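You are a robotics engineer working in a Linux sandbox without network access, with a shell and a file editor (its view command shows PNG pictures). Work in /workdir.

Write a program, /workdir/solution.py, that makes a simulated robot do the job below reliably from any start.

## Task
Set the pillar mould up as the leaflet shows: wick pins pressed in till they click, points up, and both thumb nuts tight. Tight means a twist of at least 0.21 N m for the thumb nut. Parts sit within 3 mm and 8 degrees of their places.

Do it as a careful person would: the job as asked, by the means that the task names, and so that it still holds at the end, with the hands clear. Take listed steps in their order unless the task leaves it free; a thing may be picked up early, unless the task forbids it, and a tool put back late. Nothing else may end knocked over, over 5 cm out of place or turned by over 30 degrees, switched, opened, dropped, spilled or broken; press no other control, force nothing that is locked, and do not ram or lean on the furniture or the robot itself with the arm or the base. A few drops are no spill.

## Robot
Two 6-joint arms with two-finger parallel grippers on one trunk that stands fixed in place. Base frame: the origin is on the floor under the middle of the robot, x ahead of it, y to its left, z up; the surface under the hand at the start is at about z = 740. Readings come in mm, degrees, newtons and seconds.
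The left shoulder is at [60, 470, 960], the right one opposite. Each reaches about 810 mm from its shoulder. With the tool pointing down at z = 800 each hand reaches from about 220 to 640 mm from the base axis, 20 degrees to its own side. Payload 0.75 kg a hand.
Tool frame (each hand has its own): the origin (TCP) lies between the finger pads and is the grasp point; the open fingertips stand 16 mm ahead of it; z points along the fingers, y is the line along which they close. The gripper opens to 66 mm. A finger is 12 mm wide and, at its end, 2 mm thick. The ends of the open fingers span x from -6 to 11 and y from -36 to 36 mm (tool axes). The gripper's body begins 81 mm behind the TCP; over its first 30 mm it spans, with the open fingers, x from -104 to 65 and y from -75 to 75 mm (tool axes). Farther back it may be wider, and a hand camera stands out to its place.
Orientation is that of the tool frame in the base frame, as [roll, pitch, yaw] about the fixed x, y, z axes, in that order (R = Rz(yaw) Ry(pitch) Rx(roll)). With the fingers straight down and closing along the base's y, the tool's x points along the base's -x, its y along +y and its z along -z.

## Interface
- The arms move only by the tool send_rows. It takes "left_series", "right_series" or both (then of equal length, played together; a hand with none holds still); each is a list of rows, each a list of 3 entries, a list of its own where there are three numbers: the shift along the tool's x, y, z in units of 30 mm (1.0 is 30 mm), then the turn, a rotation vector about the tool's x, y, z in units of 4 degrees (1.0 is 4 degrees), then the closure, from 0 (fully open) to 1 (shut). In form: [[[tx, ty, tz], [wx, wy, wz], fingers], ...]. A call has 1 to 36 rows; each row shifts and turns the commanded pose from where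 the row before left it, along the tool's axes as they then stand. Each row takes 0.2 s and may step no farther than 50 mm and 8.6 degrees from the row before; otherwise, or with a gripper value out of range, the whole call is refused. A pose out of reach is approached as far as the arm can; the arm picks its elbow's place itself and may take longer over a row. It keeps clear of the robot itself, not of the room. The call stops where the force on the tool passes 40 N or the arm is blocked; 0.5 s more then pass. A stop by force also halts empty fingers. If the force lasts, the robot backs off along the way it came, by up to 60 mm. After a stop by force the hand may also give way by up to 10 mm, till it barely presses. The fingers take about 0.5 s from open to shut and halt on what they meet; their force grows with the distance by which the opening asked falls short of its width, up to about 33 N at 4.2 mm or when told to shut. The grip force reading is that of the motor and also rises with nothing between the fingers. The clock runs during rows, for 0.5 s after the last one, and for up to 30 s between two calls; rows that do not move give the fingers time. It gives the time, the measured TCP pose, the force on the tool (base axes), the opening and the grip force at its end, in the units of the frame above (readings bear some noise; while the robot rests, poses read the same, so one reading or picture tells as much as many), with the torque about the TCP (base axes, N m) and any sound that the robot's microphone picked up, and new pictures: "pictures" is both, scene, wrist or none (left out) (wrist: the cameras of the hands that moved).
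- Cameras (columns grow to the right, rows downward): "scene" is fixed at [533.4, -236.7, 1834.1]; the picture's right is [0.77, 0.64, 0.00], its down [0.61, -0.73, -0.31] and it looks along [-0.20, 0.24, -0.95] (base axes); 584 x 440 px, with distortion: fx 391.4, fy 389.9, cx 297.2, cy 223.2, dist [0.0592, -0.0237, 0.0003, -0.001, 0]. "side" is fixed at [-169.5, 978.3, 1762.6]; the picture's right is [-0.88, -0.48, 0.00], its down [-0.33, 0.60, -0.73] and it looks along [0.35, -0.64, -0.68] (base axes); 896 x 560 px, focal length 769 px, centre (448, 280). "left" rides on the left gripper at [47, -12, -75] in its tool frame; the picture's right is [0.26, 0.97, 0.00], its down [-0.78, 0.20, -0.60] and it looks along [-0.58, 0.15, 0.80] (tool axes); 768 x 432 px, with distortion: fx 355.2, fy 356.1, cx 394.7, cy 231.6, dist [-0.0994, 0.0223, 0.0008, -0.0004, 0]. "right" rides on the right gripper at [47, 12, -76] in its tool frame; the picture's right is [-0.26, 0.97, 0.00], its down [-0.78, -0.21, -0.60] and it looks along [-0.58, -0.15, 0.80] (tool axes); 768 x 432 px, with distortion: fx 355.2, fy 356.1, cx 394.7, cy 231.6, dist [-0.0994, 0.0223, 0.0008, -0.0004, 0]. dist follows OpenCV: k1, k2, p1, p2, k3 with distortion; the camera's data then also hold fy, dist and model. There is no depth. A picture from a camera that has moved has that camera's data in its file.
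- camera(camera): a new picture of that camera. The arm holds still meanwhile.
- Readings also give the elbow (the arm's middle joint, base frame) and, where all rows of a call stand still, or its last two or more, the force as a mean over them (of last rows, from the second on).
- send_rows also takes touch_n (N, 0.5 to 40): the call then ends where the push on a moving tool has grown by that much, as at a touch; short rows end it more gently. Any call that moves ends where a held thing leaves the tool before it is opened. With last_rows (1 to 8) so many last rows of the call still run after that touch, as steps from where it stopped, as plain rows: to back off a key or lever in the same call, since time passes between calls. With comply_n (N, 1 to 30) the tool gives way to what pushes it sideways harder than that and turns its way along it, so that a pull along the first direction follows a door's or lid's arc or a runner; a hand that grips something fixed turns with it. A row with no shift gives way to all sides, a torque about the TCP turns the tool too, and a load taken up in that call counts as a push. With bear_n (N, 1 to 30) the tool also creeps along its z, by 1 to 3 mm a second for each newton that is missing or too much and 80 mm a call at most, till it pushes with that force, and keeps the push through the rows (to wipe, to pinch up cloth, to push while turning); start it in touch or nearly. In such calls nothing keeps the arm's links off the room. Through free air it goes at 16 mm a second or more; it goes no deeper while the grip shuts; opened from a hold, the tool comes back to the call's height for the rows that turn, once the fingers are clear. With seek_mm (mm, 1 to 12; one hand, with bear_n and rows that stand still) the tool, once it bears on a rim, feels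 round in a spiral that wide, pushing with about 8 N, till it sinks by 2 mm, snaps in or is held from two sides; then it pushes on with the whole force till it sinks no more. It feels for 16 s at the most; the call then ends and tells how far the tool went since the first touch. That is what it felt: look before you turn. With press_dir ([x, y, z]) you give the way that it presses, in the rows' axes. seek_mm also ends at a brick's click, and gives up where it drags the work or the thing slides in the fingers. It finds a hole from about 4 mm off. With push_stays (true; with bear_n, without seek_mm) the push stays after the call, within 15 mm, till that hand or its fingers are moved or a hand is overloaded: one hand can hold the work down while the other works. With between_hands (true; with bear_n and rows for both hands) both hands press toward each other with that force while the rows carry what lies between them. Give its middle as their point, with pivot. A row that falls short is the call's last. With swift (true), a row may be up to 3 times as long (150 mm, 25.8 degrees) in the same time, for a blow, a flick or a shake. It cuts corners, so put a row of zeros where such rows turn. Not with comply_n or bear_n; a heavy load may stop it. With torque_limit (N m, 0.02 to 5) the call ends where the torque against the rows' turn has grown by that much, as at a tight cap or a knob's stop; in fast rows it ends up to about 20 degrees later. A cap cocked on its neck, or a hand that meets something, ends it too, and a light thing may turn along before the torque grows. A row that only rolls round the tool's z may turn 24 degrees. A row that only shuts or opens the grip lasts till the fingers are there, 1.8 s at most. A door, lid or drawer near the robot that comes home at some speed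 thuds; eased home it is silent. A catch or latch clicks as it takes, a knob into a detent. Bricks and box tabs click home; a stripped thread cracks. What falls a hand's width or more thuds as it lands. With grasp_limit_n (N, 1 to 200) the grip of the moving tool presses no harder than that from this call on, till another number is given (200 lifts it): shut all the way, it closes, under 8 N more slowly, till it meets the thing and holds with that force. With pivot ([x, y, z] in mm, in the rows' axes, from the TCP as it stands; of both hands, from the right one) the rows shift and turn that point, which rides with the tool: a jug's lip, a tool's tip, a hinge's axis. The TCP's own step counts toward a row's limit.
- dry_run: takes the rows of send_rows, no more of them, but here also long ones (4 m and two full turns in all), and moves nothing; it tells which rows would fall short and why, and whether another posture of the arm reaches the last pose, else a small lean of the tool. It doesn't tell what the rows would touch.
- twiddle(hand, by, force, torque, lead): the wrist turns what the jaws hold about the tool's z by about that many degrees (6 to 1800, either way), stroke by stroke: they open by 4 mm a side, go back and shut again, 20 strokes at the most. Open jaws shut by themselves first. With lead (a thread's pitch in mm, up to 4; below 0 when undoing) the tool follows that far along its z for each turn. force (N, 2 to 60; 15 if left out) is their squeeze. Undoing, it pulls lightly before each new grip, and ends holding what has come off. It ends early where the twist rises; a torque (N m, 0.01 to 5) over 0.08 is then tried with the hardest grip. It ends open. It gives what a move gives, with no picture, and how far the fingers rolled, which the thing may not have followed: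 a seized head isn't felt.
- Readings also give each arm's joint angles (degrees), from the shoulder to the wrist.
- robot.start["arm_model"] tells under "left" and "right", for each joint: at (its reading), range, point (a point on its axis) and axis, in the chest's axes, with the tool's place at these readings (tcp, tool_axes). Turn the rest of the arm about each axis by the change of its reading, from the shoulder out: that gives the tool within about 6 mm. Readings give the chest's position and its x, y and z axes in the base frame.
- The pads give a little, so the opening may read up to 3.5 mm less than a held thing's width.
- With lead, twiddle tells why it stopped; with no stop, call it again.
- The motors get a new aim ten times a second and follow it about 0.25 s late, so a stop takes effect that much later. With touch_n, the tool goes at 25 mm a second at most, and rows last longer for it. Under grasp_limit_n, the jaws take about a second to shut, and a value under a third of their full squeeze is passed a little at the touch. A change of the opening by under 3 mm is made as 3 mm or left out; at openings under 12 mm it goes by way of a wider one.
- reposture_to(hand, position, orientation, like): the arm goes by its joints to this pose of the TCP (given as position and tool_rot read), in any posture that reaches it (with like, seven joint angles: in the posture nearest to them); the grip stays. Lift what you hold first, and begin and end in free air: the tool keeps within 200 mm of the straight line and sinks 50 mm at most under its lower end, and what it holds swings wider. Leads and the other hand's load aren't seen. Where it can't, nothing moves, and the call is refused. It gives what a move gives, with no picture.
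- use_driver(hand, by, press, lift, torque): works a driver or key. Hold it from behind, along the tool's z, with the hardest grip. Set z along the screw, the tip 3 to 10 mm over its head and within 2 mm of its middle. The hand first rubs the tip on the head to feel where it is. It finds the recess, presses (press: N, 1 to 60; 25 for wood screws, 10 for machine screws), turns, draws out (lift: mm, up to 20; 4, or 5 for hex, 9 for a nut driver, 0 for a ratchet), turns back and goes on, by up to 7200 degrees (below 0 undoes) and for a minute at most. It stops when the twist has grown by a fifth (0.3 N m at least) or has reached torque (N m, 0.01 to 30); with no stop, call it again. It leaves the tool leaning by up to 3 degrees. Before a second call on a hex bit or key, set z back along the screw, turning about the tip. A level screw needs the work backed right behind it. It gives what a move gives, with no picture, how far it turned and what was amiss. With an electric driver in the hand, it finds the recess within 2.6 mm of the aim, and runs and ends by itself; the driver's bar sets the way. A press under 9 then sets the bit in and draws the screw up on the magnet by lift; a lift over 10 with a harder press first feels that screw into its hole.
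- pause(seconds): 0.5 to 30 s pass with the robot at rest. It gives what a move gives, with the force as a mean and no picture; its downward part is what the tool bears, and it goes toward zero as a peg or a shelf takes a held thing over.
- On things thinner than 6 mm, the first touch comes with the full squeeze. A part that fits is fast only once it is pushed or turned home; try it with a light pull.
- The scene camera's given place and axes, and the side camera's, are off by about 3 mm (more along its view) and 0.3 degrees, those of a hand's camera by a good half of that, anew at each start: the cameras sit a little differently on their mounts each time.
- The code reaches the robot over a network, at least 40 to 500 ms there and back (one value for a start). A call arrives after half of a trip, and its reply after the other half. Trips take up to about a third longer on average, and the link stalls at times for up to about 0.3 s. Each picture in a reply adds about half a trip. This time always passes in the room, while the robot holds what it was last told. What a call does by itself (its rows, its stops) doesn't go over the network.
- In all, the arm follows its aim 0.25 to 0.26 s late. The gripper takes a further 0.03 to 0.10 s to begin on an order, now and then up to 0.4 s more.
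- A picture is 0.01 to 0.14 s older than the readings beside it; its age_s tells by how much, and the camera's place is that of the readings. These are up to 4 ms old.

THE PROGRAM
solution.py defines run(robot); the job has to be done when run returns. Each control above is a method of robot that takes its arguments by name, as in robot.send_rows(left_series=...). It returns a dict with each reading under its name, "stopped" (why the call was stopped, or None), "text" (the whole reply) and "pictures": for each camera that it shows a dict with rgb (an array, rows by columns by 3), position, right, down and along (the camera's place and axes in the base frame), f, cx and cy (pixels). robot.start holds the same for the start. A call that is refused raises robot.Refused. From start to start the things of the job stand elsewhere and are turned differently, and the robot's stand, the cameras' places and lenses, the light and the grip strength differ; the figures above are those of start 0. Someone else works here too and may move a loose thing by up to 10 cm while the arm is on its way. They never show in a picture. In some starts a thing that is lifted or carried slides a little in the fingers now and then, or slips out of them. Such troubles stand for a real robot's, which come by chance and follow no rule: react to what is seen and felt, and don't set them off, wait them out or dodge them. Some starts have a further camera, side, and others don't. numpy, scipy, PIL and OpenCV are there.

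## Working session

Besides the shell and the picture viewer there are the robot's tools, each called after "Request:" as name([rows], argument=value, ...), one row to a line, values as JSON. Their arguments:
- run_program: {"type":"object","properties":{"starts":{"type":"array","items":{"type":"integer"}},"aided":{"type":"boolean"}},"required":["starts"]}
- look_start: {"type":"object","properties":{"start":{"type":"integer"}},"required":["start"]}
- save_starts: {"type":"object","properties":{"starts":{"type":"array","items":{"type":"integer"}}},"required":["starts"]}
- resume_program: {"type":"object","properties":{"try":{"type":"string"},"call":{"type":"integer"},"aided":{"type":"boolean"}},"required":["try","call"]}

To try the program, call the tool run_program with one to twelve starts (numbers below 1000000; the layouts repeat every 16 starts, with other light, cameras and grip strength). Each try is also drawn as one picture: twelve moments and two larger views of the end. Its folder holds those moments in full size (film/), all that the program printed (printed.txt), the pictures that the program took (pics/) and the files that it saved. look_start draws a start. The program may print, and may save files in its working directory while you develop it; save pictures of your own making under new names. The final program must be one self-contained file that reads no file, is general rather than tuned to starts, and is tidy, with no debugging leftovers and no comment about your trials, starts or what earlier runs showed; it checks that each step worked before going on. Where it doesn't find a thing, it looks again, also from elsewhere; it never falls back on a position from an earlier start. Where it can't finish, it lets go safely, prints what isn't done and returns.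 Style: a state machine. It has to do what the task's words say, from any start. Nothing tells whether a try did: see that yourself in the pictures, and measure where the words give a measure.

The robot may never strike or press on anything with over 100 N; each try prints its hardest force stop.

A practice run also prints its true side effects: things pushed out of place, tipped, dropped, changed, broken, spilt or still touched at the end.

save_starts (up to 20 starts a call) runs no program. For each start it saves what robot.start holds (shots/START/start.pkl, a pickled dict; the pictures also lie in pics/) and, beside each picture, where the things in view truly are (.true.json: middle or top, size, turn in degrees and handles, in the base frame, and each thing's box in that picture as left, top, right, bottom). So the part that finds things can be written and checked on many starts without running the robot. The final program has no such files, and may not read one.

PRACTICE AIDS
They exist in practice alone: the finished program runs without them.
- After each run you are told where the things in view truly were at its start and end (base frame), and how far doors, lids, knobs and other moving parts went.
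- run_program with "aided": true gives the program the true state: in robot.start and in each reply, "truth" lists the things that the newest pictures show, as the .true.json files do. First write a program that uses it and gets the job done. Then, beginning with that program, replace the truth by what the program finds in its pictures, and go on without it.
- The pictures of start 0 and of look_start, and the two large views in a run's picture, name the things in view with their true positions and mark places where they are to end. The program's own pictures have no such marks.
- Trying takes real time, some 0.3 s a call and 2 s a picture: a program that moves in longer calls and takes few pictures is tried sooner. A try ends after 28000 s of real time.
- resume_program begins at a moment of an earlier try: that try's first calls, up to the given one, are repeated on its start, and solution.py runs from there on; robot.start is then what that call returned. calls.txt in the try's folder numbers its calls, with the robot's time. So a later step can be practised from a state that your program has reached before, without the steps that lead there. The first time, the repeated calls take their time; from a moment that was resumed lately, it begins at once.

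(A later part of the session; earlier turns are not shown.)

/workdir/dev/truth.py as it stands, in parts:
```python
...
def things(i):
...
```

```bash
cd /workdir && ls . src dev runs && cat src/00_head.py src/10_models.py
```

```text
.:
dev
pics
runs
shots
solution.py
src
start0
tmp

dev:
ba0.py
cam.py
d.py
err.py
err2.py
explore_lib.py
fing.py
fing2.py
fing3.py
geo_base.py
geo_base2.py
ja.py
kin.py
mont.py
ortho.py
t.py
truth.py
z.py

runs:
002_start1
003_start0
004_start0
006_start0
007_start0
008_start0
008_start16
008_start7

src:
00_head.py
10_models.py
20_vision.py
"""Sets up the pillar mould: wick pins, tubes, bridge bar, washers and thumb nuts.

Lengths are in mm and angles in degrees. Poses are 4 x 4 matrices; a_b maps frame b into frame a.
"""
import heapq
import itertools

import cv2
import numpy as np
from scipy.spatial import ConvexHull
from scipy.spatial.transform import Rotation


# ---------------------------------------------------------------- geometry

X_AXIS, Y_AXIS, Z_AXIS = np.eye(3)


def rot(vector):
    return Rotation.from_rotvec(np.asarray(vector, float), degrees=True).as_matrix()


def rotvec(matrix):
    return Rotation.from_matrix(matrix).as_rotvec(degrees=True)


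def rot_y(angle):
    c, s = np.cos(np.radians(angle)), np.sin(np.radians(angle))
    return np.array([[c, 0, s], [0, 1, 0], [-s, 0, c]])


def rot_z(angle):
    c, s = np.cos(np.radians(angle)), np.sin(np.radians(angle))
    return np.array([[c, -s, 0], [s, c, 0], [0, 0, 1]])


def pose(position=(0, 0, 0), rotation=None):
    out = np.eye(4)
    out[:3, 3] = position
    if rotation is not None:
        out[:3, :3] = rotation
    return out


def inv(a_b):
    return pose(-a_b[:3, :3].T @ a_b[:3, 3], a_b[:3, :3].T)


def apply(a_b, points):
    return np.asarray(points, float) @ a_b[:3, :3].T + a_b[:3, 3]


def unit(vector):
    vector = np.asarray(vector, float)
    return vector / (np.linalg.norm(vector, axis=-1, keepdims=True) + 1e-12)


def norm(vector):
    return float(np.linalg.norm(vector))


def wrap(angle, period=360.0):
    return (angle + period / 2) % period - period / 2


def bearing(vector):
    return float(np.degrees(np.arctan2(vector[1], vector[0])))


def heading(angle):
    return np.array([np.cos(np.radians(angle)), np.sin(np.radians(angle)), 0.0])


def yaw_of(a_b):
    return bearing(a_b[:3, 0])


def twist_of(a_b):
    return np.r_[a_b[:3, 3], rotvec(a_b[:3, :3])]


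def from_twist(twist):
    return pose(twist[:3], rot(twist[3:]))


def raised(a_b, height):
    return pose((0, 0, height)) @ a_b


def ring(radius, z, sides=32, phase=0.0, x=0.0, y=0.0):
    angles = np.radians(phase + np.arange(sides) * 360.0 / sides)
    return np.c_[x + radius * np.cos(angles), y + radius * np.sin(angles), np.full(sides, float(z))]


def prism(levels, **how):
    """Corners of a solid with the given (radius, height) levels."""
    return np.vstack([ring(radius, z, **how) for radius, z in levels])


def box(xs, ys, zs):
    return np.array(list(itertools.product(xs, ys, zs)), float)


class Shape:
    """A convex solid or a flat convex face.

    tint weighs the colours that are stronger inside it; its outline counts between the given heights.
    """

    def __init__(self, corners, tint=None, heights=(-np.inf, np.inf)):
        self.corners, self.heights = np.asarray(corners, float), heights
        self.tint = None if tint is None else np.asarray(tint, np.float32)
        self.centre = self.corners.mean(0)
        self.flat = np.ptp(self.corners[:, 2]) < 1e-6
        if self.flat:
            index = np.arange(len(self.corners))
            self.edges = np.c_[index, np.roll(index, -1)]
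            return
        hull = ConvexHull(self.corners)
        planes = hull.equations
        creases = [(np.delete(hull.simplices[face], k), face, other)
                   for face, others in enumerate(hull.neighbors) for k, other in enumerate(others)
                   if face < other and planes[face, :3] @ planes[other, :3] < 1 - 1e-6]
        self.edges = np.array([crease[0] for crease in creases])
        self.sides = np.array([(planes[face], planes[other]) for _, face, other in creases])
        self.planes = np.unique(planes.round(5), axis=0)

    def outline(self, eye, spacing):
        """Points of the outline as seen from eye, spacing radians apart, as (edges, fractions)."""
        edges = self.edges
        if not self.flat:
            front = self.sides @ np.r_[eye, 1] > 0
            edges = edges[front[:, 0] != front[:, 1]]
        spans = np.linalg.norm(unit(self.corners[edges[:, 0]] - eye) - unit(self.corners[edges[:, 1]] - eye), axis=1)
        ends = np.cumsum(spans)
        marks = np.arange(spacing / 2, ends[-1] if len(ends) else 0, spacing)
        index = np.searchsorted(ends, marks)
        return edges[index], 1 - (ends[index] - marks) / spans[index]

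    def hides(self, eye, points, margin):
        """Which points are seen through this solid, when it is grown by margin."""
        start = self.planes[:, :3] @ eye + self.planes[:, 3] - margin
        slope = (points - eye) @ self.planes[:, :3].T
        crossing = -start / np.where(np.abs(slope) < 1e-9, 1e-9, slope)
        enter = np.where(slope < 0, crossing, 0).max(1)
        leave = np.where(slope >= 0, crossing, 1).min(1)
        return np.maximum(enter, 0) < np.minimum(leave, 1)

    def distance(self, points):
        """How far points are outside (a lower bound), or below zero inside."""
        return (points @ self.planes[:, :3].T + self.planes[:, 3]).max(-1)


# ---------------------------------------------------------------- the things and the gripper

TABLE = 740.0
DARK, LIGHT = (-0.33, -0.33, -0.33), (0.33, 0.33, 0.33)
RED, BLUE, WOOD = (0.7, -0.35, -0.35), (-0.6, 0.0, 0.4), (0.8, 0.0, -1.0)


def fingers(opening):
    """The two finger ends and their mounts, in the tool frame."""
    end = np.vstack([box((-1.8, 8.1), (0, 1.9), [15.7]), box((-19.9, 17.8), (5, 26.2), [-35.3])])
    mount = np.vstack([box((-20, 18), (5, 27), [-35]), box((-26, 27), (6, 33), [-47]), box((-30, 33), (6.5, 33), [-62])])
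    return [Shape((corners + (0, opening / 2, 0)) * (1, side, 1), DARK) for corners in (end, mount) for side in (-1, 1)]


PLATE_TOP, SEAT_TOP, SHOULDER, POST_TOP = 18.0, 30.0, 103.5, 139.0
SEAT_X = {"square": -72.0, "round": 0.0, "hexagonal": 72.0}
POST_X = (-122.0, 122.0)
SECTION = {"square": (4, 45.0), "round": (48, 0.0), "hexagonal": (6, 30.0)}
SEAT_RADIUS = {"square": 18.9, "round": 21.9, "hexagonal": 20.9}


def section(kind, levels, x=0.0):
    """A prism with a tube's cross-section; the levels give the distance from its axis to its walls."""
    sides, phase = SECTION[kind]
    return prism([(radius / np.cos(np.pi / sides), z) for radius, z in levels], sides=sides, phase=phase, x=x)


PLATE = Shape(box((-145, 145), (-44.9, 44.9), (0, 16.8)), DARK, (16.7, 20))
SEATS = {kind: Shape(section(kind, [(radius, 18.6), (radius, 27.2), (radius - 3, 30.4)], SEAT_X[kind]), RED)
         for kind, radius in SEAT_RADIUS.items()}
BORES = {kind: Shape(ring(2.2, 27.4, 24, x=x), (-0.7, 0, 0)) for kind, x in SEAT_X.items()}
PILLARS = [Shape(prism([(8.9, PLATE_TOP), (8.9, SHOULDER)], x=x), None, (50, 200)) for x in POST_X]
STUDS = [Shape(prism([(4, SHOULDER), (4, 137.8), (3, POST_TOP)], x=x), None, (118, 200)) for x in POST_X]
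```

```bash
cd /workdir && cat src/20_vision.py
```

```text
# ---------------------------------------------------------------- pictures and outline fitting

class View:
    """A picture with its lens and the place that the readings give for its camera."""

    def __init__(self, picture):
        self.rgb = np.asarray(picture["rgb"], np.float32)
        self.size = np.array(self.rgb.shape[1::-1])
        self.focal = np.array([picture["f"], picture.get("fy", picture["f"])], float)
        self.middle = np.array([picture["cx"], picture["cy"]], float) - 0.5
        self.dist = np.array(picture.get("dist", np.zeros(5)), float)
        left, _, right = np.linalg.svd(np.array([picture["right"], picture["down"], picture["along"]], float).T)
        self.place = pose(picture["position"], left @ right)
        self.blurred = {}

    def project(self, points):
        x, y = np.moveaxis(points[..., :2] / np.maximum(points[..., 2:], 1e-3), -1, 0)
        k1, k2, p1, p2, k3 = self.dist
        r2 = np.minimum(x * x + y * y, 2.5)
        gain = 1 + r2 * (k1 + r2 * (k2 + r2 * k3))
        x, y = np.clip(x, -5, 5), np.clip(y, -5, 5)
        return np.stack([x * gain + 2 * p1 * x * y + p2 * (r2 + 2 * x * x),
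                         y * gain + p1 * (r2 + 2 * y * y) + 2 * p2 * x * y], -1) * self.focal + self.middle

    def rays(self, pixels):
        matrix = np.array([[self.focal[0], 0, self.middle[0]], [0, self.focal[1], self.middle[1]], [0, 0, 1]])
        flat = cv2.undistortPointsIter(np.asarray(pixels, float).reshape(-1, 1, 2), matrix, self.dist, None, None,
                                       (cv2.TERM_CRITERIA_COUNT, 20, 0)).reshape(-1, 2)
        return np.c_[flat, np.ones(len(flat))]

    def shows(self, pixels, border=3):
        return np.all((pixels > border) & (pixels < self.size - 1 - border), -1)

    def colours(self, pixels, blur=0.0):
        if blur not in self.blurred:
            self.blurred[blur] = cv2.GaussianBlur(self.rgb, (0, 0), blur) if blur else self.rgb
        count = pixels.size // 2
        grid = np.resize(pixels.astype(np.float32), (count // 256 + 1, 256, 2))
        values = cv2.remap(self.blurred[blur], grid, None, cv2.INTER_LINEAR, borderMode=cv2.BORDER_REPLICATE)
        return values.reshape(-1, 3)[:count].reshape(pixels.shape[:-1] + (3,))


class Outline:
    """The visible outline of some shapes: points in the thing's frame, their pixels and outward normals.

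    covers lists (cam_frame, shape) for every solid that may stand in front.
    """

    def __init__(self, view, cam_thing, shapes, covers, spacing=4.0, margin=1.2):
        eye = inv(cam_thing)[:3, 3]
        parts = []
        for number, shape in enumerate(shapes):
            edges, share = shape.outline(eye, spacing / view.focal[0])
            first, second = shape.corners[edges[:, 0]], shape.corners[edges[:, 1]]
            near, far = np.linalg.norm(first - eye, axis=1), np.linalg.norm(second - eye, axis=1)
            share = share * near / (share * near + (1 - share) * far)
            tint = np.zeros(3) if shape.tint is None else shape.tint
            part = np.c_[first + (second - first) * share[:, None], unit(second - first),
                         np.tile(np.r_[shape.centre, tint, number], (len(share), 1)), edges, share]
            parts.append(part[(part[:, 2] > shape.heights[0]) & (part[:, 2] < shape.heights[1])])
        table = np.vstack(parts)
        seen = apply(cam_thing, table[:, :3])
        keep = (seen[:, 2] > 15) & view.shows(view.project(seen))
        for cam_cover, cover in covers:
            own = np.isin(table[:, 12], [k for k, shape in enumerate(shapes) if shape is cover])
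            ask = np.flatnonzero(keep & ~own)
            cover_cam = inv(cam_cover)
            keep[ask] = ~cover.hides(cover_cam[:3, 3], apply(cover_cam, seen[ask]), margin)
        self.table = table = table[keep]
        self.points, self.tints, self.owner = table[:, :3], table[:, 9:12].astype(np.float32), table[:, 12].astype(int)
        self.pixels = view.project(apply(cam_thing, self.points))
        along = unit(view.project(apply(cam_thing, self.points + 0.05 * table[:, 3:6])) - self.pixels)
        inward = view.project(apply(cam_thing, self.points + 0.01 * (table[:, 6:9] - self.points))) - self.pixels
        normals = np.c_[along[:, 1], -along[:, 0]]
        self.normals = normals * -np.sign((normals * inward).sum(1, keepdims=True))

    def contrast(self, change):
        """How well colour changes (inside minus outside, one row for each point) suit the shapes."""
        plain = ~self.tints.any(1)[:, None]
        return np.where(plain, np.sqrt((change * change).sum(-1) / 3), np.einsum("nkc,nc->nk", change, self.tints))

    def edges(self, view, reach):
        """Offset along each normal to the best edge, and that edge's strength (0 where there is none)."""
        step, gap = (0.5, 4) if reach <= 6 else (1.0, 3)
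        offsets = np.arange(-reach - gap * step / 2, reach + gap * step / 2 + 0.01, step)
        along = self.normals[:, ::-1] * (1, -1)
        grid = self.pixels[:, None] + offsets[None, :, None] * self.normals[:, None]
        profile = sum(view.colours(grid + k * along[:, None], 0.6) for k in (-1.2, 0, 1.2)) / 3
        strength = self.contrast(profile[:, :-gap] - profile[:, gap:])
        offsets = (offsets[:-gap] + offsets[gap:])[1:-1] / 2
        before, here, after = strength[:, :-2], strength[:, 1:-1], strength[:, 2:]
        peaks = np.where((here > before) & (here >= after) & (here > 0), here, 0)
        best = (np.sqrt(peaks) * np.exp(-0.5 * (offsets / reach) ** 2)).argmax(1)
        rows = np.arange(len(best))
        before, here, after = before[rows, best], here[rows, best], after[rows, best]
        shift = np.clip(0.5 * (after - before) / np.maximum(2 * here - before - after, 1e-6), -0.5, 0.5)
        return offsets[best] + step * shift, peaks[rows, best]


class Fit:
    """A fitted pose, with the share and number of outline points that lie on an edge of the picture."""

    def __init__(self, cam_thing, hits=(), owner=(), spread=None):
        self.pose = cam_thing
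        self.hits, self.owner = np.asarray(hits, bool), np.asarray(owner, int)
        self.count = int(self.hits.sum())
        self.share = self.count / max(len(self.hits), 1)
        self.spread = np.eye(6) * 1e4 if spread is None else spread

    def good(self, share=0.6, count=25):
        return self.share >= share and self.count >= count

    def only(self, numbers):
        mine = np.isin(self.owner, numbers)
        return Fit(self.pose, self.hits[mine], self.owner[mine], self.spread)


def sweep(view, cam_thing, shapes, covers, radius, turns=(0,), lifts=(0,), pixels=3.0):
    """Best pose on a grid of shifts in the thing's own x-y plane, turns about its z and lifts along it."""
    best = (-np.inf, cam_thing)
    for turn, lift in itertools.product(turns, lifts):
        start = cam_thing @ pose((0, 0, lift), rot_z(turn))
        outline = Outline(view, start, shapes, covers, 4.0)
        if len(outline.points) > 160:
            outline = Outline(view, start, shapes, covers, len(outline.points) / 35)
        if len(outline.points) < 8:
            continue
        seen = apply(start, outline.points)
        step = pixels * np.median(seen[:, 2]) / view.focal[0]
        line = np.arange(-np.ceil(radius / step), np.ceil(radius / step) + 1) * step
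        shifts = box(line, line, [0])
        shifts = shifts[np.linalg.norm(shifts, axis=1) <= radius + step / 2]
        grid = view.project((seen[:, None] + (shifts @ start[:3, :3].T)[None]).astype(np.float32))
        across = 0.9 * pixels * outline.normals[:, None]
        blur = round(0.45 * pixels, 1)
        strength = outline.contrast(view.colours(grid - across, blur) - view.colours(grid + across, blur))
        score = (strength / (np.abs(strength) + 20) * view.shows(grid, 0)).sum(0) / (len(seen) + 8)
        score *= 1 - 0.15 * (np.linalg.norm(shifts, axis=1) / radius) ** 2
        if score.max() > best[0]:
            best = (score.max(), start @ pose(shifts[score.argmax()]))
    return best[1]


def fit_outline(view, start, shapes, covers, prior, slack, reaches=(12, 7, 4, 2.5), faint=5.0):
    """Fits the shapes' outline to the picture's edges, from start.

    slack tells how far the pose may differ from prior, along and about the thing's own axes.
    """
    cam_thing, stiffness = start, np.diag(1.0 / np.asarray(slack, float) ** 2)
    for reach in reaches:
        outline = Outline(view, cam_thing, shapes, covers, 3.0 if reach < 5 else 5.0)
        if len(outline.points) < 6:
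            return Fit(cam_thing)
        offsets, strength = outline.edges(view, reach)
        goal = (outline.pixels * outline.normals).sum(1) + offsets
        trust = np.clip(strength / (3 * faint), 0, 1) ** 2 * (strength > faint)
        for scale in (reach / 2, reach / 3, reach / 4, reach / 5):
            seen = apply(cam_thing, outline.points)
            here = (view.project(seen) * outline.normals).sum(1)
            slopes = np.stack([(view.project(seen + 0.01 * axis) * outline.normals).sum(1) - here
                               for axis in cam_thing[:3, :3].T], 1) / 0.01
            slopes = np.c_[slopes, np.radians(np.cross(outline.points, slopes))]
            miss = goal - here
            weight = trust / (1 + (miss / (1.5 * scale)) ** 2) ** 2 / (2 * scale) ** 2
            normal = slopes.T @ (slopes * weight[:, None]) + stiffness
            change = np.linalg.solve(normal, slopes.T @ (weight * miss) + stiffness @ twist_of(inv(cam_thing) @ prior))
            cam_thing = cam_thing @ from_twist(change)
    hits = (np.abs(miss - slopes @ change) < 1.2) & (strength > faint)
    return Fit(cam_thing, hits, outline.owner, np.linalg.inv(normal))
```

```bash
cd /workdir && cat dev/d.py dev/kin.py dev/truth.py dev/explore_lib.py; cat solution.py | tail -80
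```

```text
import glob,pickle,json,sys,os,time
for _f in sorted(glob.glob('/workdir/src/*.py')): exec(compile(open(_f).read(),_f,'exec'))
np.set_printoptions(suppress=True,linewidth=200,precision=2)
def loadpic(path):
    path=path[:-4] if path.endswith('.png') else path
    c=json.load(open(path+'.json')); c['rgb']=cv2.imread(path+'.png')[:,:,::-1].copy(); return c
def tcp_of(r,s): return pose(r[s+'_position'],Rotation.from_euler('xyz',r[s+'_tool_rot'],degrees=True).as_matrix())
def log(run): return pickle.load(open(f'/workdir/runs/{run}/log.pkl','rb'))
def tile(ims,cols,out='/workdir/tmp/a.png',scale=1):
    ims=[cv2.resize(i,None,fx=scale,fy=scale,interpolation=cv2.INTER_AREA) if scale!=1 else i for i in ims]
    h=max(i.shape[0] for i in ims); w=max(i.shape[1] for i in ims)
    M=np.zeros(((len(ims)+cols-1)//cols*h,cols*w,3),np.uint8)
    for k,i in enumerate(ims): M[k//cols*h:k//cols*h+i.shape[0],k%cols*w:k%cols*w+i.shape[1]]=i
    cv2.imwrite(out,M)
def bgr(view,g=0.8): return (255*(view.rgb[:,:,::-1]/255)**g).astype(np.uint8).copy()
from scipy.optimize import least_squares
def draw(im,view,T,shapes,covers=(),col=(0,255,0),sc=1,org=(0,0),spacing=4):
    o=Outline(view,T,shapes,covers,spacing)
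    for p in (o.pixels+0.5-org)*sc-0.5: cv2.circle(im,(int(round(p[0])),int(round(p[1]))),1 if sc>1.5 else 0,col,-1)
    return im
def bundle(views,poses,make,g,coverf,names=None,rounds=(6,4,2.5,2.5),dof=slice(0,6),gs=None,margin=1.2):
    """make(g,i)->list of (corners,tint); refine g and the poses."""
    g=np.array(g,float); g0=g.copy(); gs=np.full(len(g),10.) if gs is None else np.array(gs,float); poses=list(poses); nd=len(range(6)[dof])
    for reach in rounds:
        obs=[]
        for i,(v,T) in enumerate(zip(views,poses)):
            sh=[Shape(*a) for a in make(g,i)]; o=Outline(v,T,sh,coverf(i,T,sh),3.0,margin)
            off,st=o.edges(v,reach); obs.append((o,(o.pixels*o.normals).sum(1)+off,st>6))
        def res(i,g,T):
            o,goal,ok=obs[i]; X=np.zeros((len(goal),3))
            for k,(c,*_) in enumerate(make(g,i)):
                m=o.owner==k; t=o.table[m]; X[m]=c[t[:,13].astype(int)]*(1-t[:,15:16])+c[t[:,14].astype(int)]*t[:,15:16]
            return (goal-(views[i].project(apply(T,X))*o.normals).sum(1))
        for it in range(4):
            n=len(g)+nd*len(views); H=np.zeros((n,n)); b=np.zeros(n); allr=[]
            for i,T in enumerate(poses):
                r=res(i,g,T); J=np.array([(r-res(i,g+1e-3*e,T))/1e-3 for e in np.eye(len(g))]+[(r-res(i,g,T@from_twist(1e-3*e)))/1e-3 for e in np.eye(6)[dof]]).T
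                w=obs[i][2]/(1+(r/(reach/3))**2)**2; ix=np.r_[np.arange(len(g)),len(g)+nd*i+np.arange(nd)]
                H[np.ix_(ix,ix)]+=J.T@(J*w[:,None]); b[ix]+=J.T@(w*r); allr.append(np.c_[r,obs[i][0].owner,obs[i][2]])
            H+=np.diag(np.r_[1/gs**2,np.full(n-len(g),1e-3)]); b[:len(g)]+=(g0-g)/gs**2
            x=np.linalg.solve(H,b); g=g+x[:len(g)]
            for i in range(len(poses)):
                t=np.zeros(6); t[dof]=x[len(g)+nd*i:len(g)+nd*i+nd]; poses[i]=poses[i]@from_twist(t)
    A=np.vstack(allr); sd=np.sqrt(np.diag(np.linalg.inv(H)))
    if names: print(' '.join(f'{n}={v:.2f}({s:.2f})' for n,v,s in zip(names.split(),g,sd)))
    print('per shape: '+' '.join('%d:med%.2f mad%.2f hit%.2f'%(k,np.median(A[(A[:,1]==k)&(A[:,2]>0),0]),np.median(np.abs(A[(A[:,1]==k)&(A[:,2]>0),0])),((np.abs(A[:,0])<1.2)&(A[:,2]>0))[A[:,1]==k].mean()) for k in np.unique(A[:,1])))
    return g,poses
NOM={'left':from_twist([47.22,-12.52,-76.78,-31.15,-23.98,72.44]),'right':from_twist([47.26,12.6,-75.74,-25.68,-33.38,100.79])}
def calib(pics,s):
    out=[]
    for pic in pics:
        v=View(pic); T0=inv(NOM[s]); f=fingers(66); cov=[(T0,m) for m in f[2:]]
        T=sweep(v,T0,f[:2],cov,7); r=fit_outline(v,T,f[:2],[(T,m) for m in f[2:]],T0,[3,3,3,.01,.01,.01],(20,12,7,4,2.5)); out.append(r.pose[:3,3])
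    return pose(np.median(out,0),T0[:3,:3])
import numpy as np
from scipy.spatial.transform import Rotation as Rot
def rpy(a): return Rot.from_euler('xyz', a, degrees=True).as_matrix()
DOWN = np.diag([-1.,1.,-1.])
def Rz(d):
    c,s=np.cos(np.radians(d)),np.sin(np.radians(d)); return np.array([[c,-s,0],[s,c,0],[0,0,1.]])
def Ry(d):
    c,s=np.cos(np.radians(d)),np.sin(np.radians(d)); return np.array([[c,0,s],[0,1.,0],[-s,0,c]])
def Rx(d):
    c,s=np.cos(np.radians(d)),np.sin(np.radians(d)); return np.array([[1.,0,0],[0,c,-s],[0,s,c]])
UP=np.array([59.55,0,300.]); FORE=300.; HAND=199.7
def fk(side,q):
    m=1 if side=='right' else -1
    S=np.array([60,-470.*m,960.])
    R=Rz(m*q[0])@Ry(q[1]); E=S+R@UP
    R=R@Ry(q[2]); W=E+R[:,2]*FORE
    R=R@Rz(m*q[3])@Ry(q[4])@Rz(m*q[5])
    return W+R[:,2]*HAND,R
def ik(side,p,R):
    m=1 if side=='right' else -1
    w=np.array(p)-R[:,2]*HAND-np.array([60,-470.*m,960.])
    az=np.degrees(np.arctan2(w[1],w[0])); r=np.hypot(w[0],w[1]); d=np.linalg.norm(w)
    u=np.linalg.norm(UP); off=np.degrees(np.arctan2(UP[0],UP[2]))
    c=(d*d-u*u-FORE**2)/(2*u*FORE)
    if abs(c)>1: return None
    bend=np.arccos(c)
    a=np.degrees(np.arctan2(r,w[2])-np.arctan2(FORE*np.sin(bend),u+FORE*np.cos(bend)))
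    q1=a-off; q2=np.degrees(bend)+off
    M=(Rz(az)@Ry(q1+q2)).T@R
    q4=np.degrees(np.arccos(np.clip(M[2,2],-1,1))); q3=np.degrees(np.arctan2(M[1,2],M[0,2])); q5=np.degrees(np.arctan2(M[2,1],-M[2,0]))
    return np.array([m*az,q1,q2,m*q3,q4,m*q5])
def q6(r,side): return np.delete(np.array(r[side+'_joint angles'],float),2)
def jac(side,q):
    p,R=fk(side,q); J=np.zeros((6,6))
    for j in range(6):
        d=q.copy(); d[j]+=1e-3; p2,R2=fk(side,d)
        J[:3,j]=(p2-p)/np.radians(1e-3); J[3:,j]=Rot.from_matrix(R2@R.T).as_rotvec()/np.radians(1e-3)
    return J
import json,pickle,numpy as np
def things(i):
    T={}
    import os
    for c in ['scene','side','left','right']:
        f=f'/workdir/shots/{i}/pics/000_{c}.true.json'
        if not os.path.exists(f): continue
        for t in json.load(open(f))['things']:
            T[(t['name'],tuple(t['centre']))]=t
    return list(T.values())
def start(i): return pickle.load(open(f'/workdir/shots/{i}/start.pkl','rb'))
import numpy as np, cv2, pickle
from scipy.spatial.transform import Rotation as Rot

def rpy(a): return Rot.from_euler('xyz', a, degrees=True).as_matrix()
DOWN = np.diag([-1.,1.,-1.])
def Rz(d): return Rot.from_euler('z', d, degrees=True).as_matrix()
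def Ry(d): return Rot.from_euler('y', d, degrees=True).as_matrix()
def Rx(d): return Rot.from_euler('x', d, degrees=True).as_matrix()
LOG=[]
class Arm:
    def __init__(s, robot, side):
        s.robot=robot; s.side=side; s.grip=0.0
        s.take(robot.start); s.cp=s.p.copy(); s.cR=s.R.copy()
    def take(s,r):
        s.r=r; s.p=np.array(r[s.side+'_position'],float); s.R=rpy(r[s.side+'_tool_rot'])
    def rows(s,p,R,grip=None,step=30,turn=6,hold=0):
        if grip is not None: s.grip=grip
        d=np.array(p,float)-s.cp; w=Rot.from_matrix(s.cR.T@R).as_rotvec(degrees=True)
        n=max(1,int(np.ceil(max(np.linalg.norm(d)/step,np.linalg.norm(w)/turn))))
        out=[];Rk=s.cR.copy()
        for k in range(n):
            out.append([list(Rk.T@d/n/30),list(w/n/4),s.grip]); Rk=Rk@Rot.from_rotvec(w/n,degrees=True).as_matrix()
        return out+[[[0,0,0],[0,0,0],s.grip]]*hold
    def move(s,p,R=None,grip=None,step=30,turn=6,hold=0,tag='',**kw):
        R=s.cR if R is None else R
        rows=s.rows(p,R,grip,step,turn,hold)
        while rows:
            k=dict(kw)
            if len(rows)>36: k.pop('pictures',None)
            r=s.robot.send_rows(**{s.side+'_series':rows[:36]},**k); rows=rows[36:]
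            if r['stopped']: break
        s.cp=np.array(p,float); s.cR=R; s.take(r)
        print(tag,s.side,'t',r['t'],'cmd',np.round(s.cp,1),'err',np.round(s.p-s.cp,1),'rot err',np.round(Rot.from_matrix(s.R@s.cR.T).as_rotvec(degrees=True),1),'F',r[s.side+'_wrist_force'],'T',r[s.side+'_wrist_torque'],'w',r[s.side+'_gripper_width'],r['stopped'])
        LOG.append(dict(tag=tag,side=s.side,cp=s.cp.copy(),cR=s.cR.copy(),r=r))
        return r
def save(): pickle.dump(LOG,open('log.pkl','wb'))
        s.robot=robot; s.side=side; s.grip=0.0
        s.take(robot.start); s.cp=s.p.copy(); s.cR=s.R.copy()
    def take(s,r):
        s.r=r; s.p=np.array(r[s.side+'_position'],float); s.R=rpy(r[s.side+'_tool_rot'])
    def rows(s,p,R,grip=None,step=30,turn=6,hold=0):
        if grip is not None: s.grip=grip
        d=np.array(p,float)-s.cp; w=Rot.from_matrix(s.cR.T@R).as_rotvec(degrees=True)
        n=max(1,int(np.ceil(max(np.linalg.norm(d)/step,np.linalg.norm(w)/turn))))
        out=[];Rk=s.cR.copy()
        for k in range(n):
            out.append([list(Rk.T@d/n/30),list(w/n/4),s.grip]); Rk=Rk@Rot.from_rotvec(w/n,degrees=True).as_matrix()
        return out+[[[0,0,0],[0,0,0],s.grip]]*hold
    def move(s,p,R=None,grip=None,step=30,turn=6,hold=0,tag='',**kw):
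        R=s.cR if R is None else R
        rows=s.rows(p,R,grip,step,turn,hold)
        while rows:
            k=dict(kw)
            if len(rows)>36: k.pop('pictures',None)
            r=s.robot.send_rows(**{s.side+'_series':rows[:36]},**k); rows=rows[36:]
            if r['stopped']: break
        s.cp=np.array(p,float); s.cR=R; s.take(r)
        print(tag,s.side,'t',r['t'],'cmd',np.round(s.cp,1),'err',np.round(s.p-s.cp,1),'rot err',np.round(Rot.from_matrix(s.R@s.cR.T).as_rotvec(degrees=True),1),'F',r[s.side+'_wrist_force'],'T',r[s.side+'_wrist_torque'],'w',r[s.side+'_gripper_width'],r['stopped'])
        LOG.append(dict(tag=tag,side=s.side,cp=s.cp.copy(),cR=s.cR.copy(),r=r))
        return r
def save(): pickle.dump(LOG,open('log.pkl','wb'))
import numpy as np
from scipy.spatial.transform import Rotation as Rot
def rpy(a): return Rot.from_euler('xyz', a, degrees=True).as_matrix()
DOWN = np.diag([-1.,1.,-1.])
def Rz(d):
    c,s=np.cos(np.radians(d)),np.sin(np.radians(d)); return np.array([[c,-s,0],[s,c,0],[0,0,1.]])
def Ry(d):
    c,s=np.cos(np.radians(d)),np.sin(np.radians(d)); return np.array([[c,0,s],[0,1.,0],[-s,0,c]])
def Rx(d):
    c,s=np.cos(np.radians(d)),np.sin(np.radians(d)); return np.array([[1.,0,0],[0,c,-s],[0,s,c]])
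UP=np.array([59.55,0,300.]); FORE=300.; HAND=199.7
def fk(side,q):
    m=1 if side=='right' else -1
    S=np.array([60,-470.*m,960.])
    R=Rz(m*q[0])@Ry(q[1]); E=S+R@UP
    R=R@Ry(q[2]); W=E+R[:,2]*FORE
    R=R@Rz(m*q[3])@Ry(q[4])@Rz(m*q[5])
    return W+R[:,2]*HAND,R
def ik(side,p,R):
    m=1 if side=='right' else -1
    w=np.array(p)-R[:,2]*HAND-np.array([60,-470.*m,960.])
    az=np.degrees(np.arctan2(w[1],w[0])); r=np.hypot(w[0],w[1]); d=np.linalg.norm(w)
    u=np.linalg.norm(UP); off=np.degrees(np.arctan2(UP[0],UP[2]))
    c=(d*d-u*u-FORE**2)/(2*u*FORE)
    if abs(c)>1: return None
    bend=np.arccos(c)
    a=np.degrees(np.arctan2(r,w[2])-np.arctan2(FORE*np.sin(bend),u+FORE*np.cos(bend)))
    q1=a-off; q2=np.degrees(bend)+off
    M=(Rz(az)@Ry(q1+q2)).T@R
    q4=np.degrees(np.arccos(np.clip(M[2,2],-1,1))); q3=np.degrees(np.arctan2(M[1,2],M[0,2])); q5=np.degrees(np.arctan2(M[2,1],-M[2,0]))
    return np.array([m*az,q1,q2,m*q3,q4,m*q5])
def q6(r,side): return np.delete(np.array(r[side+'_joint angles'],float),2)
def run(robot):
    L=Arm(robot,'left'); R=Arm(robot,'right')
    B=[t for t in robot.start['truth'] if t['name']=='mould base'][0]
    c=np.array(B['centre']); 
    A,O=(L,R) if c[1]>0 else (R,L); m=1 if c[1]>0 else -1
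    O.move([300,-450*m,1000],DOWN)
    rng=np.random.default_rng(1)
    n=0
    while n<26:
        p=np.array([c[0]+rng.uniform(-110,110),c[1]+rng.uniform(-110,110),rng.uniform(930,1010)])
        Rt=Rx(rng.uniform(-18,18))@Ry(rng.uniform(-18,18))@Rz(-50*m-110+n*8.5)@DOWN
        q=ik(A.side,p,Rt)
        if q is None or q[2]<30 or q[4]>118 or p[0]>470: continue
        v=Rt.T@(np.array([c[0],c[1],760])-p)-[47,0,-75]; v/=np.linalg.norm(v)
        if v@[-.58,0.15*m,.8]<0.95: continue
        A.move(p,Rt,pictures='wrist',tag='rand',hold=2); n+=1
    A.move([c[0],c[1]+30*m,930],Rz(-70*m)@DOWN)
    for ax in range(3):
        for d in (6,6,-3,-3,-3,-3,-6):
            A.move(A.cp+np.eye(3)[ax]*d*(2 if ax==2 else 1),pictures='wrist',tag='small',hold=2)
    for g in (0.2,0.4,0.6,0.8,0.94,1):
        A.move(A.cp+([0,200*m,0] if g==0.2 else 0),grip=g,pictures='wrist',tag='grip',hold=2)
    save()
```

View /workdir/start0/pics/000_side.png

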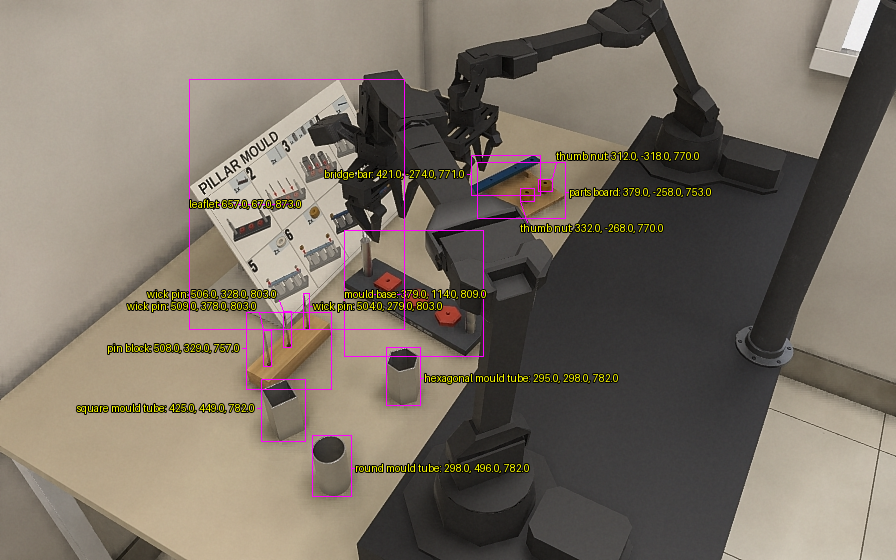

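View /workdir/start0/pics/000_scene.png

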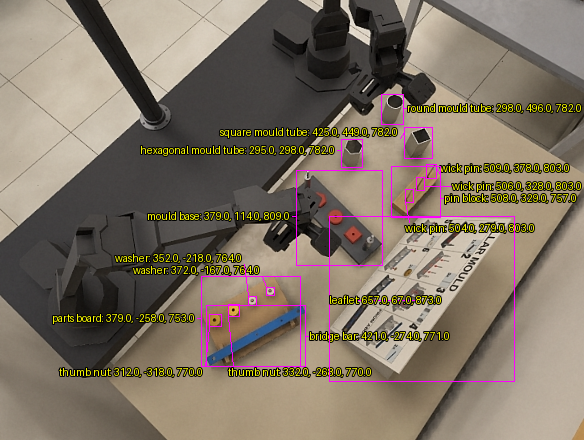

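```bash
cd /workdir/dev && python3 -c "
from truth import *
for i in range(16):
    T=things(i)
    print(i,' | '.join('%s %d,%d,%d'%(t['name'][:8],t['centre'][0],t['centre'][1],t.get('yaw',0)) for t in sorted(T,key=lambda t:t['name']) if not any(k in t['name'] for k in ('wick pin','washer','nut'))))
print(things(0))
"; tail -5 /workdir/runs/007_start0/printed.txt
```

```text
0 bridge b 421,-274,-112 | hexagona 295,298,-42 | leaflet 657,67,-91 | mould ba 379,114,172 | parts bo 379,-258,-112 | pin bloc 508,329,-93 | round mo 298,496,-5 | square m 425,449,-119
1 bridge b 579,-401,-115 | hexagona 370,-103,150 | leaflet 794,-77,-87 | mould ba 536,4,60 | parts bo 539,-382,-115 | round mo 527,290,134 | square m 433,254,-42
2 bridge b 493,-321,-96 | hexagona 514,101,15 | mould ba 396,19,-79 | parts bo 448,-316,-96 | pin bloc 503,295,-77 | round mo 474,443,93 | square m 350,318,143
3 bridge b 469,-293,-109 | hexagona 621,403,159 | mould ba 503,67,24 | parts bo 426,-279,-109 | pin bloc 520,356,-78 | round mo 394,245,160 | square m 401,316,-86
4 bridge b 544,-231,-110 | hexagona 567,301,-104 | mould ba 534,126,141 | parts bo 502,-216,-110 | pin bloc 608,462,-99 | round mo 465,388,-55 | square m 798,329,111
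5 bridge b 528,-245,-71 | hexagona 458,430,111 | mould ba 504,-36,-178 | parts bo 486,-260,-71 | pin bloc 542,268,-85 | round mo 382,150,-36 | square m 687,214,17
6 bridge b 587,-468,-113 | hexagona 392,-58,67 | mould ba 527,-127,-83 | parts bo 546,-451,-113 | pin bloc 579,243,-99 | round mo 521,96,-42 | square m 397,65,-94
7 bridge b 396,-424,-75 | hexagona 467,-5,-89 | leaflet 702,-116,-105 | mould ba 363,-176,-12 | parts bo 352,-436,-75 | pin bloc 377,177,-109 | round mo 248,365,-74 | square m 275,-4,62
8 bridge b 504,-257,-98 | hexagona 417,274,11 | mould ba 532,41,-55 | parts bo 459,-251,-98 | pin bloc 567,293,-96 | round mo 408,392,-71 | square m 361,484,159
9 bridge b 415,-283,-113 | hexagona 322,13,-37 | mould ba 300,229,-92 | parts bo 374,-266,-113 | pin bloc 406,225,-82 | round mo 540,518,-49 | square m 505,158,72
10 bridge b 520,-312,-87 | hexagona 371,-118,14 | mould ba 510,24,-111 | parts bo 475,-314,-87 | pin bloc 465,329,-124 | round mo 342,195,-104 | square m 621,367,70
11 bridge b 450,-363,-78 | hexagona 523,413,-117 | leaflet 660,-171,-85 | mould ba 401,-17,-127 | parts bo 406,-372,-78 | round mo 392,380,70 | square m 355,177,-87
12 bridge b 591,-403,-82 | hexagona 375,229,5 | mould ba 538,-116,166 | parts bo 547,-409,-82 | pin bloc 510,257,-53 | round mo 428,70,8 | square m 582,411,101
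13 bridge b 563,-268,-78 | hexagona 371,250,71 | mould ba 512,83,104 | parts bo 519,-277,-78 | pin bloc 476,347,-100 | round mo 412,504,151 | square m 665,533,-32
14 bridge b 552,-330,-99 | hexagona 288,329,-97 | leaflet 746,-153,-94 | mould ba 314,-169,97 | parts bo 508,-323,-99 | pin bloc 541,255,-86 | round mo 563,76,-54 | square m 434,11,-178
15 bridge b 542,-216,-103 | hexagona 560,175,160 | leaflet 747,-9,-80 | mould ba 353,91,-74 | parts bo 498,-206,-103 | pin bloc 457,380,-107 | round mo 686,318,-11 | square m 554,524,88
[{'name': 'mould base', 'centre': [379.0, 114.0, 809.0], 'size': [290.0, 90.0, 139.0], 'yaw': 172.0, 'tilt': 0, 'foot_top_z': [740.0, 879.0], 'box': [508, -15, 668, 228]}, {'name': 'square mould tube', 'centre': [425.0, 449.0, 782.0], 'size': [43.0, 43.0, 85.0], 'yaw': -119.0, 'tilt': 0, 'foot_top_z': [740.0, 825.0]}, {'name': 'round mould tube', 'centre': [298.0, 496.0, 782.0], 'size': [49.0, 49.0, 85.0], 'yaw': -5.0, 'tilt': 0, 'foot_top_z': [740.0, 825.0]}, {'name': 'hexagonal mould tube', 'centre': [295.0, 298.0, 782.0], 'size': [47.0, 54.0, 85.0], 'yaw': -42.0, 'tilt': 0, 'foot_top_z': [740.0, 825.0]}, {'name': 'bridge bar', 'centre': [421.0, -274.0, 771.0], 'size': [276.0, 22.0, 10.0], 'yaw': -112.0, 'tilt': 0, 'foot_top_z': [766.0, 776.0], 'box': [8, 199, 311, 256]}, {'name': 'washer', 'centre': [372.0, -167.0, 764.0], 'size': [22.0, 22.0, 4.0], 'yaw': -112.0, 'tilt': 0, 'foot_top_z': [762.0, 766.0], 'box': [228, 133, 258, 161]}, {'name': 'washer', 'centre': [352.0, -218.0, 764.0], 'size': [22.0, 22.0, 4.0], 'yaw': -112.0, 'tilt': 0, 'foot_top_z': [762.0, 766.0], 'box': [162, 127, 192, 155]}, {'name': 'wick pin', 'centre': [509.0, 378.0, 803.0], 'size': [4.0, 4.0, 110.0], 'yaw': -93.0, 'tilt': 2, 'foot_top_z': [748.0, 858.0]}, {'name': 'wick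 pin', 'centre': [506.0, 328.0, 803.0], 'size': [4.0, 4.0, 110.0], 'yaw': -93.0, 'tilt': 2, 'foot_top_z': [748.0, 858.0]}, {'name': 'wick pin', 'centre': [504.0, 279.0, 803.0], 'size': [4.0, 4.0, 110.0], 'yaw': -93.0, 'tilt': 2, 'foot_top_z': [748.0, 858.0]}, {'name': 'thumb nut', 'centre': [332.0, -268.0, 770.0], 'size': [30.0, 30.0, 16.0], 'yaw': -112.0, 'tilt': 0, 'foot_top_z': [762.0, 778.0], 'box': [82, 116, 129, 159]}, {'name': 'thumb nut', 'centre': [312.0, -318.0, 770.0], 'size': [30.0, 30.0, 16.0], 'yaw': -112.0, 'tilt': 0, 'foot_top_z': [762.0, 778.0], 'box': [15, 111, 66, 153]}, {'name': 'parts board', 'centre': [379.0, -258.0, 753.0], 'size': [220.0, 150.0, 27.0], 'yaw': -112.0, 'tilt': 0, 'foot_top_z': [740.0, 767.0], 'box': [8, 63, 288, 238]}, {'name': 'leaflet', 'centre': [657.0, 67.0, 873.0], 'size': [420.0, 193.0, 265.0], 'yaw': -91.0, 'tilt': 0, 'foot_top_z': [740.0, 1005.0], 'box': [347, 245, 802, 481]}, {'name': 'pin block', 'centre': [508.0, 329.0, 757.0], 'size': [160.0, 50.0, 34.0], 'yaw': -93.0, 'tilt': 0, 'foot_top_z': [740.0, 774.0], 'box': [715, 124, 805, 154]}]
    [([387.0, 108.0, 809.0], 172.0, 0)] 25.6
open left t 28.2 cmd [299. -62. 830.] err [-6.  13.1  6.8] rot err [-0.2 -0.5  0.1] F [-0.6, 1.6, 3.9] T [0.3, 0.03, 0.01] w 66.0 None
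    [([387.0, 108.0, 809.0], 172.0, 0)] 0.1
up left t 29.9 cmd [299. -62. 950.] err [-8.6 14.4  2.1] rot err [ 0.  -0.4  0.1] F [-9.6, 21.7, -6.2] T [-0.21, -0.02, -0.07] w 66.0 None
    [([387.0, 108.0, 809.0], 172.0, 0)] 0.0
```

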